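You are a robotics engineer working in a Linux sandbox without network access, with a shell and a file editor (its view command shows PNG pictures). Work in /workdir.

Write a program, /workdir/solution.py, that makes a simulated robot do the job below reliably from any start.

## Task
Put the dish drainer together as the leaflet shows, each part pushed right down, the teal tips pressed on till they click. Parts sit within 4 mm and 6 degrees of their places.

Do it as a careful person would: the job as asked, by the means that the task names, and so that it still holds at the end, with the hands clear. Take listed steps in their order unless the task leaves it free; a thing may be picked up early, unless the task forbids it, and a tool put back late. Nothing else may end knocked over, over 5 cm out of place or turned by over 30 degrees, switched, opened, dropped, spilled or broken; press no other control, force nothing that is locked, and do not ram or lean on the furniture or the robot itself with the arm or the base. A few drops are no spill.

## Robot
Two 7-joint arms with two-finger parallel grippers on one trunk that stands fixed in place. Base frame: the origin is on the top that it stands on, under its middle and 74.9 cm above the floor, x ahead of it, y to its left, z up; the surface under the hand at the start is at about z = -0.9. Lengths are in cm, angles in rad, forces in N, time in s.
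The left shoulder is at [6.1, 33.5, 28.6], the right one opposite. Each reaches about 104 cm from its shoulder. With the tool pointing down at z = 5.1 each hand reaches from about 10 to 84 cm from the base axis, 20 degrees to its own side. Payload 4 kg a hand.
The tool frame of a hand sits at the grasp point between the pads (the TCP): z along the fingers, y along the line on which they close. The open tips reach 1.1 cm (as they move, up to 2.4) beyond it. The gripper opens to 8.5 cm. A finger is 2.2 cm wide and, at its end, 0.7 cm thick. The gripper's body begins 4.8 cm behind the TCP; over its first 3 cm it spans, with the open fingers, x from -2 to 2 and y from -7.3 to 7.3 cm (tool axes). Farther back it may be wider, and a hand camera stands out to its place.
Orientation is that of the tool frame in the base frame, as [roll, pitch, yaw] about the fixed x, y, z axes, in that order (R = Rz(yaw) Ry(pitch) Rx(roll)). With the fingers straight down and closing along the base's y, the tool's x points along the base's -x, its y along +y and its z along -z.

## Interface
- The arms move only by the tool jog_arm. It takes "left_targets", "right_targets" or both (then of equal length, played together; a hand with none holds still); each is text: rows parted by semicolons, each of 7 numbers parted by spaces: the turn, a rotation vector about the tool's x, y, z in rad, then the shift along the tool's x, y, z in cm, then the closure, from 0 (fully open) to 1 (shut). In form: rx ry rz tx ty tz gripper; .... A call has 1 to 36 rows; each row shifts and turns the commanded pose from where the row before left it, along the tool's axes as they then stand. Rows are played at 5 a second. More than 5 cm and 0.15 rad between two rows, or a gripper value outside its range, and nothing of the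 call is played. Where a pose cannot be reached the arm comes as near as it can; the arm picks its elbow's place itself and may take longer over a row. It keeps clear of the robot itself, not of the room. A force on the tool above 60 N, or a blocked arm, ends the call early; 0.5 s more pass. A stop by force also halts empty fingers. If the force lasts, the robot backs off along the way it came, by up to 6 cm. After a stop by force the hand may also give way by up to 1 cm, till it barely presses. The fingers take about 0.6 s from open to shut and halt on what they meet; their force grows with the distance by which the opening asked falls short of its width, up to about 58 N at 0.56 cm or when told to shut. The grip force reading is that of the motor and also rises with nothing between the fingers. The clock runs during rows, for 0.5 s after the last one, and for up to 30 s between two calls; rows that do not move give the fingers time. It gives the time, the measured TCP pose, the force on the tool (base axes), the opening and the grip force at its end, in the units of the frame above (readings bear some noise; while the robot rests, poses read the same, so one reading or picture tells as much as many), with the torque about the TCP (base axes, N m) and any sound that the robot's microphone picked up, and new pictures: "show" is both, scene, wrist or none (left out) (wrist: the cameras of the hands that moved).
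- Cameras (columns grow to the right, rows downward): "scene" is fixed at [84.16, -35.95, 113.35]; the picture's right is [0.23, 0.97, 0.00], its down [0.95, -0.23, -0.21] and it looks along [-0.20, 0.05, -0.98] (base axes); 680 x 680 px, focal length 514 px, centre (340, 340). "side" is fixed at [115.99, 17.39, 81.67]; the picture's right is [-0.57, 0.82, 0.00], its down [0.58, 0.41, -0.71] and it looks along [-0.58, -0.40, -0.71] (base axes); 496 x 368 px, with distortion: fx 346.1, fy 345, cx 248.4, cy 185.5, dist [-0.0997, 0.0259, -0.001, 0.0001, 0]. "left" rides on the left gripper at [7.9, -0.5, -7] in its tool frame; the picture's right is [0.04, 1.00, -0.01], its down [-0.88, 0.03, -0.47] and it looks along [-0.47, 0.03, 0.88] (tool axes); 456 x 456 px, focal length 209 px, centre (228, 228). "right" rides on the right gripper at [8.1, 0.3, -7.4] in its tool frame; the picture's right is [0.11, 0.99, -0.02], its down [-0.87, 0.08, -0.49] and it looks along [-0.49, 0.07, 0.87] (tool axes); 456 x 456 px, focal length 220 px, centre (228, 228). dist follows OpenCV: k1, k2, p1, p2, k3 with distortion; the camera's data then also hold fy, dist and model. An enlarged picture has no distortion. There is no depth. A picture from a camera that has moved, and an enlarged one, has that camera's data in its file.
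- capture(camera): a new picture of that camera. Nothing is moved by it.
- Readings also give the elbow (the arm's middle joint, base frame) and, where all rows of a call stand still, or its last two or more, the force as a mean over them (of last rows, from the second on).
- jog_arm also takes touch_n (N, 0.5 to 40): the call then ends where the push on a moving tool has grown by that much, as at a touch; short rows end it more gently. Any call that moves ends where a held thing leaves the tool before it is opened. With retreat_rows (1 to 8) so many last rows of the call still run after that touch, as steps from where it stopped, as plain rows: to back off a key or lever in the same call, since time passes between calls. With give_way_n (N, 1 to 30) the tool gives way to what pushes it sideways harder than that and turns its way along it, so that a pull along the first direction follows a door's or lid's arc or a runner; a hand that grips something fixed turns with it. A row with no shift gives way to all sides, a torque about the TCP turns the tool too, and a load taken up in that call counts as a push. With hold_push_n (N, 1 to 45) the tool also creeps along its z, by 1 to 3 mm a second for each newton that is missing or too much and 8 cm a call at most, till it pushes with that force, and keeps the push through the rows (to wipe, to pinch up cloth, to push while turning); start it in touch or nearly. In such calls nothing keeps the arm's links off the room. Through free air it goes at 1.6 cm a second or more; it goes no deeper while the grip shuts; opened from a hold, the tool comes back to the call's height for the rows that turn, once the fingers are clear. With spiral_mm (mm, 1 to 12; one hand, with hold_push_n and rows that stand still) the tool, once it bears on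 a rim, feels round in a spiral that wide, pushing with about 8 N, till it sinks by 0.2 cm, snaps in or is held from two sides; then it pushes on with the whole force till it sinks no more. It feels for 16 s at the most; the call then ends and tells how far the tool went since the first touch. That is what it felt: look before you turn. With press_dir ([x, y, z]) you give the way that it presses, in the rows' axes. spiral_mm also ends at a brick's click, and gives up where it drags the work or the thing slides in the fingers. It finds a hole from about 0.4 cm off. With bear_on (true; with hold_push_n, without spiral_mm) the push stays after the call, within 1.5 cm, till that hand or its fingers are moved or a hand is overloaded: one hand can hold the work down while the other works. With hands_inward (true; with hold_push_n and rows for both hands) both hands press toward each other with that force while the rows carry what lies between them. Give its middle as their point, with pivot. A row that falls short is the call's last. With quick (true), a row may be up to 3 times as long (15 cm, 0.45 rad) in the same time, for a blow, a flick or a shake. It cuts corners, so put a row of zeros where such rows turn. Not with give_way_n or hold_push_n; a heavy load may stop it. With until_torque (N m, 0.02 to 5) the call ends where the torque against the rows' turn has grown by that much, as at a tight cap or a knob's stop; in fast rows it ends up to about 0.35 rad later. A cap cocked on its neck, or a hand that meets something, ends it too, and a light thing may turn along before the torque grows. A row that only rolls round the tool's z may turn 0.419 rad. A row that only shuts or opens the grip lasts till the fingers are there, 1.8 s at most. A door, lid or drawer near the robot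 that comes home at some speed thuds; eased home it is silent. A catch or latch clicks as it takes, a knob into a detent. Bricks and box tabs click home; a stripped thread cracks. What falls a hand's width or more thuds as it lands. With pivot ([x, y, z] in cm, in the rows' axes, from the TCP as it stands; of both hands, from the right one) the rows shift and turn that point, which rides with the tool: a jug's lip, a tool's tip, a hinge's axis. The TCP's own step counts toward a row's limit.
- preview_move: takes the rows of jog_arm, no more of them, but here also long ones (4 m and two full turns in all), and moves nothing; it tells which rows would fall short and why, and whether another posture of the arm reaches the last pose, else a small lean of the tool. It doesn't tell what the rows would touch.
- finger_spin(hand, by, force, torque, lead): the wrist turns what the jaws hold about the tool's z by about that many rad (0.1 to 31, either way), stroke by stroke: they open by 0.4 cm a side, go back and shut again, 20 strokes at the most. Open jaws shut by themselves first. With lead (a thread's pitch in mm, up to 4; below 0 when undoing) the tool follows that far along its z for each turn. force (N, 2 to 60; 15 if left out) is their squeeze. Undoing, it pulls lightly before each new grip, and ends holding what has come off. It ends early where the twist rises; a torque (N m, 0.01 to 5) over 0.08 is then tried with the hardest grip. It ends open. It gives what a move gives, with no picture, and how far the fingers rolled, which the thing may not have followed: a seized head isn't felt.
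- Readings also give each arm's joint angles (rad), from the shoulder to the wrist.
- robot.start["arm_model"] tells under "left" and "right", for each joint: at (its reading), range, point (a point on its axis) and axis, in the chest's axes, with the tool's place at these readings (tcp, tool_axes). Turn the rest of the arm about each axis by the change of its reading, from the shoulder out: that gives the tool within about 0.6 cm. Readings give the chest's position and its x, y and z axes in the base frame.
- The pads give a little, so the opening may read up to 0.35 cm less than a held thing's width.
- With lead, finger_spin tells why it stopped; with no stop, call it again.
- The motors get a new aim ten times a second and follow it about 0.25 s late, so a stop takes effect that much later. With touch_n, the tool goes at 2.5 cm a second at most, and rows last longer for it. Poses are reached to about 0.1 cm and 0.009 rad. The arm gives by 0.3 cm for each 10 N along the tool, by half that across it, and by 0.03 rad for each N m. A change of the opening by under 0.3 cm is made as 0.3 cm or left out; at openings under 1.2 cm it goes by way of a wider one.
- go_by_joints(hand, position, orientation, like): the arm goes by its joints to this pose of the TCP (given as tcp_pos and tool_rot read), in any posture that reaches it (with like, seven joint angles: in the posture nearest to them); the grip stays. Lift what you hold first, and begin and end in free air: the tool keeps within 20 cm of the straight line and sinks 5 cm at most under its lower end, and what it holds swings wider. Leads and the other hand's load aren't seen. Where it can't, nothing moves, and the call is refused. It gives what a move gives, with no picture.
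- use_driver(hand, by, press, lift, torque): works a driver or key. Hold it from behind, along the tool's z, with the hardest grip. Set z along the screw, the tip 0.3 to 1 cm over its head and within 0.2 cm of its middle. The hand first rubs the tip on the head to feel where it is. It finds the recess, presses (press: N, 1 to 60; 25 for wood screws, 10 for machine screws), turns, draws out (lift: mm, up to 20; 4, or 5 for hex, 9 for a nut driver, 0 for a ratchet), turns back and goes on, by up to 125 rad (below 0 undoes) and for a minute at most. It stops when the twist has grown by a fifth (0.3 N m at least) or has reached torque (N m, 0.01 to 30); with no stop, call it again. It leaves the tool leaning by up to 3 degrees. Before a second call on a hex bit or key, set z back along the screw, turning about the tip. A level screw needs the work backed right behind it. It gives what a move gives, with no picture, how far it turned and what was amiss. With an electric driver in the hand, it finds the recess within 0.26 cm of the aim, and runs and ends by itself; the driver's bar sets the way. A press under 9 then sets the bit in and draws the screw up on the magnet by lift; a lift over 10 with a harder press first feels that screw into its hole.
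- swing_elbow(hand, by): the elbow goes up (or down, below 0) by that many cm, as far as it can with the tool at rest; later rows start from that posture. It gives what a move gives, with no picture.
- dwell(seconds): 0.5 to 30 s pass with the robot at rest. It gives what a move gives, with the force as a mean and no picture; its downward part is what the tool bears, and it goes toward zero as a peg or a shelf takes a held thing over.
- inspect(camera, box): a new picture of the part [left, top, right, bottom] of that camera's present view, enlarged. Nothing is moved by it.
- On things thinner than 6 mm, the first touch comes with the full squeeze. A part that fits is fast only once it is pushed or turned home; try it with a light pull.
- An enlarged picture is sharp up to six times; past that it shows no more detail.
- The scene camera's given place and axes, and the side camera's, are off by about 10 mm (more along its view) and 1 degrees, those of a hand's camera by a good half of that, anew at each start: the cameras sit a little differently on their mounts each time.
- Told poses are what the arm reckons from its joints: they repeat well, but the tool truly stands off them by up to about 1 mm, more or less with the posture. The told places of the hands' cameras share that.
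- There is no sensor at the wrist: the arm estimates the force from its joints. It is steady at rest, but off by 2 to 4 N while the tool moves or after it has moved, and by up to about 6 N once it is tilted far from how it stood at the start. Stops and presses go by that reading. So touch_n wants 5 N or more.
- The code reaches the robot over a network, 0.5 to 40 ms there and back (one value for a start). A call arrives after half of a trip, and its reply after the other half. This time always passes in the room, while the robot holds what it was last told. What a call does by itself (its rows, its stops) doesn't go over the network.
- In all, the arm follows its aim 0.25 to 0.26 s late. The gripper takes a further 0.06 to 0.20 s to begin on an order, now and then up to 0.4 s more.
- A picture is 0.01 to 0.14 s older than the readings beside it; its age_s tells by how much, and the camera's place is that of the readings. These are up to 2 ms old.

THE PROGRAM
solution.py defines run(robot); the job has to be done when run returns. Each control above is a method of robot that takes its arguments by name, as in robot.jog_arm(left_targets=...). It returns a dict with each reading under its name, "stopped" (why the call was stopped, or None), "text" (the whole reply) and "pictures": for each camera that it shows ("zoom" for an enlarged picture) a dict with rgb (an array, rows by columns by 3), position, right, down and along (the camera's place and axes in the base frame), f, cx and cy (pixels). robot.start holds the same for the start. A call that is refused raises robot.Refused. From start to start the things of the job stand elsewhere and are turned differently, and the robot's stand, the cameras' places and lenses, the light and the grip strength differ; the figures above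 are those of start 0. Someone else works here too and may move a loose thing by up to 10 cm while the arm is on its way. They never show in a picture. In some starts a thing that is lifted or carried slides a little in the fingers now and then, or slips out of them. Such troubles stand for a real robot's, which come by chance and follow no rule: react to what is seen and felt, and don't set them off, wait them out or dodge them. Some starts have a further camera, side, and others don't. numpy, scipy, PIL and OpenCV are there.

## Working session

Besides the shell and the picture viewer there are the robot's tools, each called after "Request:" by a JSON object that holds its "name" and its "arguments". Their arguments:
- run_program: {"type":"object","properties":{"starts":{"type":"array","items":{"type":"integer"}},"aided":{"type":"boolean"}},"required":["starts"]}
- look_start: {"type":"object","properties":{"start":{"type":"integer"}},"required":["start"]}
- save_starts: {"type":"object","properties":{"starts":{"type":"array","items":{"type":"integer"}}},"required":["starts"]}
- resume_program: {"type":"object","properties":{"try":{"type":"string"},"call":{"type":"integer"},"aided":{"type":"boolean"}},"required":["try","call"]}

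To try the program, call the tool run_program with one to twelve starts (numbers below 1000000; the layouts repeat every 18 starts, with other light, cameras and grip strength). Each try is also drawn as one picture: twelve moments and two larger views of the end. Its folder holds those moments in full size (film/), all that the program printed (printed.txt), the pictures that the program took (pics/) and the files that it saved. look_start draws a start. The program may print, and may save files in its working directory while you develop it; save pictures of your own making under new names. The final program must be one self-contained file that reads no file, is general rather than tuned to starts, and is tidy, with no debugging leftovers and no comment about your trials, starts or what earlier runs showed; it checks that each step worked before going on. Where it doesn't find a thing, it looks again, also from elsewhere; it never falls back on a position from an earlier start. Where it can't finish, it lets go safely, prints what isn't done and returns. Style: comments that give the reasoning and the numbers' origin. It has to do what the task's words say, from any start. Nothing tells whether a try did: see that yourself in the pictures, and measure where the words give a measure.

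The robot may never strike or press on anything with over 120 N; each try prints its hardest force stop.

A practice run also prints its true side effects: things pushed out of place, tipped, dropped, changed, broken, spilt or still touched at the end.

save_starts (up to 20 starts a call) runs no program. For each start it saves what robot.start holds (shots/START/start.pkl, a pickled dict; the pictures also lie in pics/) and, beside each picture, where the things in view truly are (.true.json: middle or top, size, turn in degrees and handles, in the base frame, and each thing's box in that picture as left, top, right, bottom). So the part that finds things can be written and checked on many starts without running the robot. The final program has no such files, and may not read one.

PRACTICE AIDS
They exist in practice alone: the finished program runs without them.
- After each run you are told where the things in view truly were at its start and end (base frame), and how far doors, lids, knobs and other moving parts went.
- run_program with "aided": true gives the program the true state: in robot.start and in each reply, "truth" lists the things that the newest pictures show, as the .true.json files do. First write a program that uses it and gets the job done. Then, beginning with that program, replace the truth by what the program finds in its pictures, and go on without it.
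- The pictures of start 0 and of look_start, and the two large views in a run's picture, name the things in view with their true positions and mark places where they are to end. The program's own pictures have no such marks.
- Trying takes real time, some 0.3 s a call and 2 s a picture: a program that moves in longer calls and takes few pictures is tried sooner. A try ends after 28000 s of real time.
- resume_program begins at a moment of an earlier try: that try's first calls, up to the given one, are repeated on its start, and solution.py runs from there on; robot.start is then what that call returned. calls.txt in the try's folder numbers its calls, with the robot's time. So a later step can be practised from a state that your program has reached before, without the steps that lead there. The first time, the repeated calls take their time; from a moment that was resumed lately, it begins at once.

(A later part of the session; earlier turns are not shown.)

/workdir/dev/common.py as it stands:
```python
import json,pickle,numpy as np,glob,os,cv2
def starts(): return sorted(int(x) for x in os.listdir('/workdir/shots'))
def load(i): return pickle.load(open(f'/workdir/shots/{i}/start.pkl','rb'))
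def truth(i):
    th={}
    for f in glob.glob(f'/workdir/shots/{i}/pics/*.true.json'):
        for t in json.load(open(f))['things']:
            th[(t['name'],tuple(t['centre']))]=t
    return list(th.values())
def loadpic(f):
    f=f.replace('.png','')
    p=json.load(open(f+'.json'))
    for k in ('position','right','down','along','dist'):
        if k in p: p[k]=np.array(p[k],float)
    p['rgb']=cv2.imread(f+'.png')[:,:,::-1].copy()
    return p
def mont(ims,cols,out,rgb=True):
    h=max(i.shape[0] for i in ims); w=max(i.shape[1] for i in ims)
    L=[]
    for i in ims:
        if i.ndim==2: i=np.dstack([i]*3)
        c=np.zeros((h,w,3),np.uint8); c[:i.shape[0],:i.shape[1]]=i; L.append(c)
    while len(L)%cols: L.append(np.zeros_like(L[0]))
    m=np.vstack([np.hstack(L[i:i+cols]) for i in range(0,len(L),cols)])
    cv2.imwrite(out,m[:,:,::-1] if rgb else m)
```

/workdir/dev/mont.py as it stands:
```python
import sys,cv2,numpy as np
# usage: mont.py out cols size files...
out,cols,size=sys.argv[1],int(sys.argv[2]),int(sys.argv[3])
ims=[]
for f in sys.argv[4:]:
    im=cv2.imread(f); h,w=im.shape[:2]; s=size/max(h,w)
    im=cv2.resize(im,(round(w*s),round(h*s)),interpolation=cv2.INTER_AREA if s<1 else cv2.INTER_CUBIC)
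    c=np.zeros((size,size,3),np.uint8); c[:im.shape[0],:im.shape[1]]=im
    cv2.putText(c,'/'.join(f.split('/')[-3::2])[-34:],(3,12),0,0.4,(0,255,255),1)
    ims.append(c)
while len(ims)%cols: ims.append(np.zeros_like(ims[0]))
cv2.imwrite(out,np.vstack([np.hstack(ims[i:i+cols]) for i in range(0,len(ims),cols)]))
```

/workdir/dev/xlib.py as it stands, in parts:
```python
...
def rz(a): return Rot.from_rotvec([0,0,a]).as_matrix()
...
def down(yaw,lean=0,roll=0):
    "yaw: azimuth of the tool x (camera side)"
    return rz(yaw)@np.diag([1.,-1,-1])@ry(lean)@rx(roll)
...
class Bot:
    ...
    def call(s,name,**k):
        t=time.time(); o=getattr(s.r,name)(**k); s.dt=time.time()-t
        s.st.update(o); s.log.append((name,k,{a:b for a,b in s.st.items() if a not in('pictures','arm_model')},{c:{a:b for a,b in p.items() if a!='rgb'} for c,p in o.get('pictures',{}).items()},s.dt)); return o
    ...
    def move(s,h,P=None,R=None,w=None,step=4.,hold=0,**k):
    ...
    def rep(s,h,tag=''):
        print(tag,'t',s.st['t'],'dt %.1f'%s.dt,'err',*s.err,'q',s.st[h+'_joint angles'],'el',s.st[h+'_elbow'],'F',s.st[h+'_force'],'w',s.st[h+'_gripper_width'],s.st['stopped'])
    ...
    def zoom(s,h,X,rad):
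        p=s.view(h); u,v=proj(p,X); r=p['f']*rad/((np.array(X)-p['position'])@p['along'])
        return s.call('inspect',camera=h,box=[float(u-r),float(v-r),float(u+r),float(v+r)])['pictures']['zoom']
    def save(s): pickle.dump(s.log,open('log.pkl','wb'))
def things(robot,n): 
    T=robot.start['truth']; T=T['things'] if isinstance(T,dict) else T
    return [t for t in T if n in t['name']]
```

```bash
cd /workdir; head -14 runs/005_start1/printed.txt | cut -c1-20,40-100; cat > dev/t_ik.py <<'E'
from common import *
from xlib import *
import sys
def fk(m,q):
    R=np.eye(3); t=np.zeros(3); pts=[];axs=[]
    for p,a,q0,qi in zip(m['point'],m['axis'],m['at'],q):
        p=np.array(p);a=np.array(a)/np.linalg.norm(a); pts.append(R@p+t); axs.append(R@a)
        Ri=Rot.from_rotvec(a*(qi-q0)).as_matrix(); t=R@(p-Ri@p)+t; R=R@Ri
    o=np.array([0,0,28.58])
    return R@np.array(m['tcp'])+t+o,R@np.array(m['tool_axes']).T,np.array(pts)+o,np.array(axs)
def track(m,q,P,R,W=np.ones(7),k=0,rest=None):
    q=np.array(q); p,r,_,_=fk(m,q); w=Rot.from_matrix(R@r.T).as_rotvec()
    n=30
    for i in range(1,n+3):
        f=min(1,i/n); Pi=p+(P-p)*f; Ri=Rot.from_rotvec(w*f).as_matrix()@r
        pp,rr,pts,ax=fk(m,q)
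        J=np.vstack([np.cross(ax,pp-pts).T/100,ax.T]); e=np.r_[(Pi-pp)/100,Rot.from_matrix(Ri@rr.T).as_rotvec()]
        q=q+W*(np.linalg.pinv(J*W)@e)
    return q
if __name__=='__main__':
  M=load(int(sys.argv[1].split('start')[1]))['arm_model']
  L=pickle.load(open(sys.argv[1]+'/log.pkl','rb'))
  for h in('left','right'):
    m=M[h]; q=m['at']
    for name,k,st,_,_ in L:
        q2=np.array(st[h+'_joint angles'])
        if np.abs(q2-q).max()>.05:
            P=np.array(st[h+'_tcp_pos']);R=Rot.from_euler('xyz',st[h+'_tool_rot']).as_matrix()
            print(h,name,q2,track(m,q,P,R)-q2,fk(m,q2)[0]-P)
        q=q2
E
cd dev; python3 t_ik.py ../runs/004_start1; python3 - <<'E'
from t_ik import *
for i in (0,1,3,7,19,26):
    M=load(i)['arm_model']
    for h in M:
        p,r,pts,ax=fk(M[h],[0,.5,0,1.4,0,np.pi-1.9,0]); print(i,h,p,r[:,0],ax[:,2].round(1),pts[0])
E
```

```text
0 0 0 0 0 0 0         {} [ 0.004 -0.014  0.   ] [-0.001 -0.002 -0.001] [0.5, -1.4
0 0 0 0 0 0 0         {} [ 0.004 -0.014  0.01 ] [-0.001 -0.002 -0.001] [0.6, -1.4
0 0 0 0 0 0 0         {} [ 0.004 -0.014  0.01 ] [-0.001 -0.002 -0.001] [0.6, -1.4
0 0 0 0.02 0 0 0      {} [ 0.004 -0.014  0.01 ] [-0.001 -0.002 -0.001] [0.6, -1.3
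0 0 0 0.02 0 0 0      {} [ 0.004 -0.014  0.01 ] [-0.001 -0.002 -0.001] [0.6, -1.4
0 0 0 0.02 0 0 0      {} [ 0.004 -0.014  0.01 ] [-0.001 -0.002 -0.001] [0.6, -1.3
0 0 0 0.02 0 0 0      {} [ 0.112 -0.004  0.02 ] [-0.001 -0.002 -0.001] [0.6, -1.5
0 0 0 0.02 0 0 0      {} [0.103 0.    0.02 ] [-0.001 -0.002 -0.001] [0.7, -1.5, -
0 0 0 0.02 0 0 0      {} [ 0.112 -0.004  0.02 ] [-0.001 -0.002 -0.001] [0.6, -1.5
0 0 0 0.1 0 0 0       {} [ 0.201 -0.008  0.03 ] [-0.001 -0.002 -0.003] [0.0, -1.5
0 0 0 0.1 0 0 0       {} [0.314 0.01  0.031] [-0.001 -0.002 -0.001] [-0.4, -2.0, 
0 0 0 0.1 0 0 0       {} [0.421 0.019 0.031] [-0.001 -0.002 -0.001] [-0.5, -2.0, 
0 0 0 0.1 0 0 0       {} [0.516 0.025 0.041] [-0.001 -0.002 -0.001] [-0.2, -1.5, 
0 0 0 -0.13 0 0 0     {} [0.434 0.001 0.041] [-0.001 -0.002 -0.001] [-0.1, -1.5, 
left jog_arm [-0.963  0.415 -1.143  1.548  0.379  1.424  2.939] [ 0.013 -0.014  0.033  0.001 -0.019 -0.007  0.018] [ 0.012 -0.001  0.006]
right jog_arm [ 0.061  0.677 -0.766  1.344  0.468  1.304  2.302] [-0.    -0.    -0.001  0.001 -0.001 -0.002  0.   ] [ 0.017 -0.063 -0.009]
right jog_arm [ 0.131  0.995 -0.731  0.866  0.412  1.682  2.475] [-0.001 -0.    -0.001  0.001 -0.    -0.001 -0.003] [ 0.013 -0.027 -0.002]
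right jog_arm [ 0.265  0.567 -0.374  1.457  0.218  1.157  0.908] [-0.     0.002 -0.001 -0.002  0.     0.003  0.001] [0.02  0.017 0.038]
right jog_arm [ 0.513  0.496  0.     1.536  0.     1.11  -0.49 ] [ 0.002 -0.001  0.002 -0.     0.001 -0.001 -0.001] [-0.037 -0.046 -0.044]
right jog_arm [ 0.73   0.3    0.079  1.899  0.234  0.714 -0.799] [-0.001 -0.    -0.001 -0.     0.001 -0.     0.   ] [-0.034 -0.001 -0.021]
right jog_arm [ 0.724  0.548  0.37   1.473 -0.202  1.162 -1.894] [ 0.003  0.002  0.004 -0.    -0.004  0.002  0.001] [ 0.052 -0.044  0.048]
right go_by_joints [-0.476  0.241 -0.227  1.45   0.052  1.456  0.25 ] [ 0.394 -0.013  0.518  0.016 -0.12  -0.     0.123] [0.02  0.03  0.002]
right jog_arm [-0.176  0.653 -0.251  1.307  0.164  1.206 -0.084] [ 0.009 -0.002  0.018 -0.    -0.012 -0.002  0.009] [-0.048  0.021 -0.04 ]
right jog_arm [-0.368  0.714 -0.627  1.306  0.417  1.246  1.229] [ 0.002 -0.001  0.007 -0.001 -0.004 -0.001  0.004] [-0.008  0.128  0.027]
right jog_arm [ 0.028  0.635  0.115  1.312 -0.072  1.206 -1.407] [-0.004  0.001 -0.006 -0.002  0.004  0.001 -0.003] [-0.049  0.047 -0.013]
0 left [55.926 32.86  24.394] [ 1. -0. -0.] [-1.   0.   0.9 -0.  -0.3  0.  -1. ] [ 6.   33.   15.75]
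0 right [ 55.922 -32.861  24.398] [1. 0. 0.] [ 1.   0.  -0.9 -0.   0.3  0.   1. ] [  6.   -33.    15.75]
1 left [55.917 32.866 24.397] [ 1. -0.  0.] [-1.   0.   0.9  0.  -0.3 -0.  -1. ] [ 6.   33.   15.75]
1 right [ 55.911 -32.884  24.392] [ 1.  0. -0.] [ 1.   0.  -0.9  0.   0.3  0.   1. ] [  6.   -33.    15.75]
3 left [55.913 32.871 24.394] [ 1. -0. -0.] [-1.   0.   0.9  0.  -0.3  0.  -1. ] [ 6.   33.   15.75]
3 right [ 55.925 -32.866  24.394] [ 1. -0.  0.] [ 1.   0.  -0.9 -0.   0.3 -0.   1. ] [  6.   -33.    15.75]
7 left [55.913 32.881 24.397] [1. 0. 0.] [-1.   0.   0.9 -0.  -0.3 -0.  -1. ] [ 6.   33.   15.75]
7 right [ 55.92  -32.866  24.4  ] [1. 0. 0.] [ 1.   0.  -0.9 -0.   0.3 -0.   1. ] [  6.   -33.    15.75]
19 left [55.912 32.881 24.396] [1. 0. 0.] [-1.   0.   0.9  0.  -0.3  0.  -1. ] [ 6.   33.   15.75]
19 right [ 55.92  -32.857  24.398] [1. 0. 0.] [ 1.   0.  -0.9  0.   0.3  0.   1. ] [  6.   -33.    15.75]
26 left [55.916 32.865 24.397] [ 1. -0. -0.] [-1.   0.   0.9 -0.  -0.3 -0.  -1. ] [ 6.   33.   15.75]
26 right [ 55.94  -32.876  24.397] [ 1. -0.  0.] [ 1.   0.  -0.9 -0.   0.3  0.   1. ] [  6.   -33.    15.75]
```

```bash
cd /workdir; cat > dev/x3.py <<'E'
def aim(b,h,X,yaw,lean,dist,back=0.15):
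    "camera at dist from X, X a little above the picture's middle"
    c,A,f=b.cam[h]; R=down(yaw,lean); d=R@A@np.array([0,-np.sin(back),np.cos(back)])
    return np.array(X)-d*dist-R@c,R
def run(robot):
    b=Bot(robot)
    t=things(robot,'base')[0]; B=np.array(t['centre']); Rb=rz(np.radians(t['yaw']))
    try:
        h='left'
        b.move(h,[45,35,30],down(-np.pi/2)); b.move(h,[45,35,30],down(0)); b.rep(h)
        b.move('right',[45,-35,30],down(np.pi/2)); b.move('right',[45,-35,30],down(0)); b.rep('right')
        H=np.array(things(robot,'holder')[0]['centre']);D=np.array(things(robot,'divider')[0]['centre']);P=np.array(things(robot,'peg')[0]['centre']);T=np.array(things(robot,'tip')[0]['centre'])
        C=(H+D+P)/3
        for yaw,lean,dist in [(0,0,24),(-1.5,0,24),(1.5,0,24),(0.6,.3,22),(0.5,-.6,22)]:
            b.move(h,*aim(b,h,C,yaw,lean,dist)); b.rep(h)
            for X,r in[(H,8),(D,6),(P+[0,0,4],2),(P,5),(T,2)]:
                try: b.zoom(h,X,r)
                except robot.Refused as e: print(e)
        b.move(h,[45,35,30],down(0))
        h='right'
        Hs=[np.array(t['centre']) for t in things(robot,'hoop')]
        for yaw,lean,dist in [(0,0,26),(-1.3,-.3,28),(1.5,-.3,28)]:
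            b.move(h,*aim(b,h,np.mean(Hs,0),yaw,lean,dist)); b.rep(h)
            for X in (Hs[1],Hs[2],Hs[3],Hs[5]):
                try: b.zoom(h,X,7)
                except robot.Refused as e: print(e)
        for yaw,lean,dist in [(1.5,0,20),(0.5,.3,20),(-.8,0,20)]:
            b.move(h,*aim(b,h,B,yaw,lean,dist+3)); b.rep(h)
            for X,r in [([-1,-6.5,1.5],2),([1,-.6,1.5],2),([10,3.5,1],7),([-6,3.5,1],10),([-4,-4,1],11)]:
                try: b.zoom(h,B+Rb@X,r)
                except robot.Refused as e: print(e)
            b.call('capture',camera=h)
        # gripper portrait
        b.move(h,[60,-20,25],down(0))
        c,A,f=b.cam['left']; Rc=np.array([[-1,0,0],[0,0,-1],[0,-1,0.]]).T; R=Rc@A.T
        b.move('left',[50,30,32],down(-1.5,0))
        b.move('left',np.array([60,25,33])-R@c,R); b.rep('left')
        for w in (8.5,3,0.8):
            b.move(h,w=w,hold=3); b.zoom('left',[60,-20,30],9)
        b.zoom('left',[60,-20,38],17)
        b.move(h,None,down(np.pi/2)); b.zoom('left',[60,-20,38],17)
        b.move(h,None,down(np.pi/2),w=8.5);b.zoom('left',[60,-20,30],9)
        for w in (3,0.8):
            b.move(h,w=w,hold=3); b.zoom('left',[60,-20,30],9)
    finally: b.save()
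E
cat dev/xlib.py dev/x3.py > solution.py
```

```text
(no output)
```

Request:
{"name": "run_program", "arguments": {"starts": [1], "aided": true}}

```text
start 1: the program ran to its end; ended at 70 s after 89 calls; force stops 0; side effects: none; picture: runs/006_start1/film.png
truly, at the start (base frame, cm): drainer base middle [49.9, -9.2, 0.7], turned 84.0 degrees; tall black hoop middle [54.6, -39.3, 4.9], turned -125.0 degrees; tall black hoop middle [65.3, -39.1, 4.9], turned 68.0 degrees; tall black hoop middle [56.3, -34.5, 4.9], turned 74.0 degrees; low teal hoop middle [68.8, -44.8, 3.1], turned -123.0 degrees; low teal hoop middle [57.5, -46.2, 3.1], turned -112.0 degrees; low teal hoop middle [65.9, -33.7, 3.1], turned -96.0 degrees; black peg middle [62.2, 26.1, 4.3], turned 38.0 degrees; black peg middle [59.1, 24.2, 4.3], turned 67.0 degrees; black peg middle [55.7, 21.4, 4.3], turned 22.0 degrees; black peg middle [51.6, 18.9, 4.3], turned -37.0 degrees; cutlery holder middle [48.4, 30.1, 3.9], turned -58.0 degrees; black divider middle [56.9, 34.9, 4.9], turned 124.0 degrees; teal tip middle [60.3, 30.9, 0.5], turned -141.0 degrees; teal tip middle [56.2, 27.2, 0.5], turned -85.0 degrees; teal tip middle [53.7, 25.2, 0.5], turned 19.0 degrees
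truly, at the end (base frame, cm): drainer base middle [49.9, -9.2, 0.7], turned 84.0 degrees; tall black hoop middle [54.6, -39.3, 4.9], turned -125.0 degrees; tall black hoop middle [65.3, -39.1, 4.9], turned 68.0 degrees; tall black hoop middle [56.3, -34.5, 4.9], turned 74.0 degrees; low teal hoop middle [68.8, -44.8, 3.1], turned -123.0 degrees; low teal hoop middle [57.5, -46.2, 3.1], turned -112.0 degrees; low teal hoop middle [65.9, -33.7, 3.1], turned -96.0 degrees; black peg middle [62.2, 26.1, 4.3], turned 38.0 degrees; black peg middle [59.1, 24.2, 4.3], turned 67.0 degrees; black peg middle [55.7, 21.4, 4.3], turned 22.0 degrees; black peg middle [51.6, 18.9, 4.3], turned -37.0 degrees; cutlery holder middle [48.4, 30.1, 3.9], turned -58.0 degrees; black divider middle [56.9, 34.9, 4.9], turned 124.0 degrees; teal tip middle [60.3, 30.9, 0.5], turned -141.0 degrees; teal tip middle [56.2, 27.2, 0.5], turned -85.0 degrees; teal tip middle [53.7, 25.2, 0.5], turned 19.0 degrees
 0.02] [ 0.007 -0.005 -0.002] q [-0.353, 0.232, -0.384, 1.637, 0.098, 1.286, -0.045] el [14.6, 36.8, 69.58] F [0.7, 0.2, -0.3] w 8.53 None
 t 11.9 dt 1.8 err [0.06 0.07 0.01] [-0.004  0.002  0.002] q [-0.232, 0.225, -0.23, 1.632, 0.058, 1.293, -0.007] el [14.88, -35.69, 69.59] F [-1.7, -0.9, -0.2] w 8.53 None
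 t 13.9 dt 1.4 err [-0.035  0.09   0.08 ] [-0.006 -0.004  0.003] q [-0.215, 0.565, -0.38, 1.51, 0.22, 1.107, -0.213] el [27.71, 38.31, 64.19] F [-0.1, -0.9, -0.9] w 8.53 None
 t 17.6 dt 2.1 err [ 0.091 -0.047 -0.04 ] [ 0.002 -0.     0.001] q [-0.38, 0.696, -0.75, 1.428, 0.489, 1.21, 1.073] el [30.48, 43.52, 61.21] F [0.4, -0.3, 1.2] w 8.53 None
 t 22.6 dt 3.1 err [-0.017 -0.073 -0.07 ] [-0.003  0.006  0.003] q [0.065, 0.525, 0.007, 1.534, -0.007, 1.089, -1.559] el [27.09, 32.21, 64.98] F [-0.8, -0.7, -0.7] w 8.53 None
 t 25.4 dt 1.7 err [-0.074  0.159 -0.117] [ 0.006 -0.001 -0.004] q [0.204, 0.391, -0.061, 1.937, 0.422, 0.66, -1.171] el [21.71, 30.3, 67.49] F [2.0, -0.8, 0.2] w 8.53 None
 t 27.9 dt 1.4 err [-0.129 -0.072 -0.025] [-0.    -0.009 -0.001] q [-0.188, 1.222, -0.276, 0.421, -0.005, 2.047, -0.478] el [44.71, 40.9, 43.11] F [-0.2, 2.2, -0.3] w 8.53 None
 t 33.3 dt 1.7 err [-0.049 -0.088  0.042] [-0.002  0.003 -0.002] q [-0.211, 0.717, -0.199, 1.155, 0.138, 1.286, 0.019] el [32.81, -39.3, 60.4] F [-0.9, -0.9, -0.3] w 8.53 None
 t 35.9 dt 1.6 err [ 0.028  0.031 -0.053] [-0.     0.001  0.   ] q [-0.356, 0.909, 0.012, 0.789, -0.25, 1.625, -0.927] el [36.89, -45.09, 54.43] F [-0.6, 0.2, -0.3] w 8.53 None
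 t 41.3 dt 3.4 err [-0.074 -0.008 -0.083] [-0.    -0.    -0.003] q [0.0, 0.738, -0.353, 1.183, 0.525, 1.391, 1.087] el [34.19, -33.59, 59.91] F [0.6, -1.1, 0.9] w 8.53 None
 t 43.5 dt 1.3 err [ 0.007 -0.042 -0.043] [-0.    -0.007  0.001] q [0.215, 0.66, -0.478, 1.56, 0.346, 1.0, 0.707] el [31.08, -28.21, 62.0] F [-1.1, -1.1, -0.6] w 8.53 None
-34.729602233226316 is not a number from 0 to 456
 t 45.8 dt 1.3 err [-0.021  0.018  0.021] [ 0.004  0.003 -0.002] q [0.363, 0.414, -0.178, 2.016, 0.176, 0.422, -0.169] el [21.91, -27.49, 67.2] F [-0.5, -1.1, 0.3] w 8.53 None
 t 48.5 dt 1.5 err [0.031 0.049 0.027] [-0.004  0.001  0.003] q [0.607, 0.62, 0.188, 1.548, -0.127, 0.99, -1.18] el [26.4, -19.51, 62.82] F [1.7, -0.5, -0.4] w 8.53 None
-5.98676133219567 is not a number from 0 to 456
 t 57.4 dt 2.3 err [-0.059 -0.098  0.038] [-0.006 -0.005 -0.   ] q [-0.749, 1.698, -1.295, 1.445, -0.675, 1.07, 2.283] el [36.0, 62.2, 23.79] F [0.1, 5.3, -7.0] w 8.53 None
```

```bash
cd /workdir; D=$(ls -d runs/* | tail -1); ls $D/pics/*zoom.png | xargs -n1 basename | cut -c1-3| tr '\n' ' '; python3 dev/mont.py /tmp/m.png 4 456 $(ls $D/pics/*zoom.png | tail -8);  python3 dev/mont.py /tmp/m2.png 5 380 $(ls $D/pics/*zoom.png | sed -n '1,5p;16,25p;38,39p;43,45p')
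```

```text
008 009 010 011 012 015 016 017 018 019 022 023 024 025 026 028 029 030 031 032 035 036 037 038 039 043 044 045 046 048 049 050 051 054 055 056 057 059 060 061 062 065 066 067 068 069 073 074 075 076 083 086 088 089 091 094 096 098 
```

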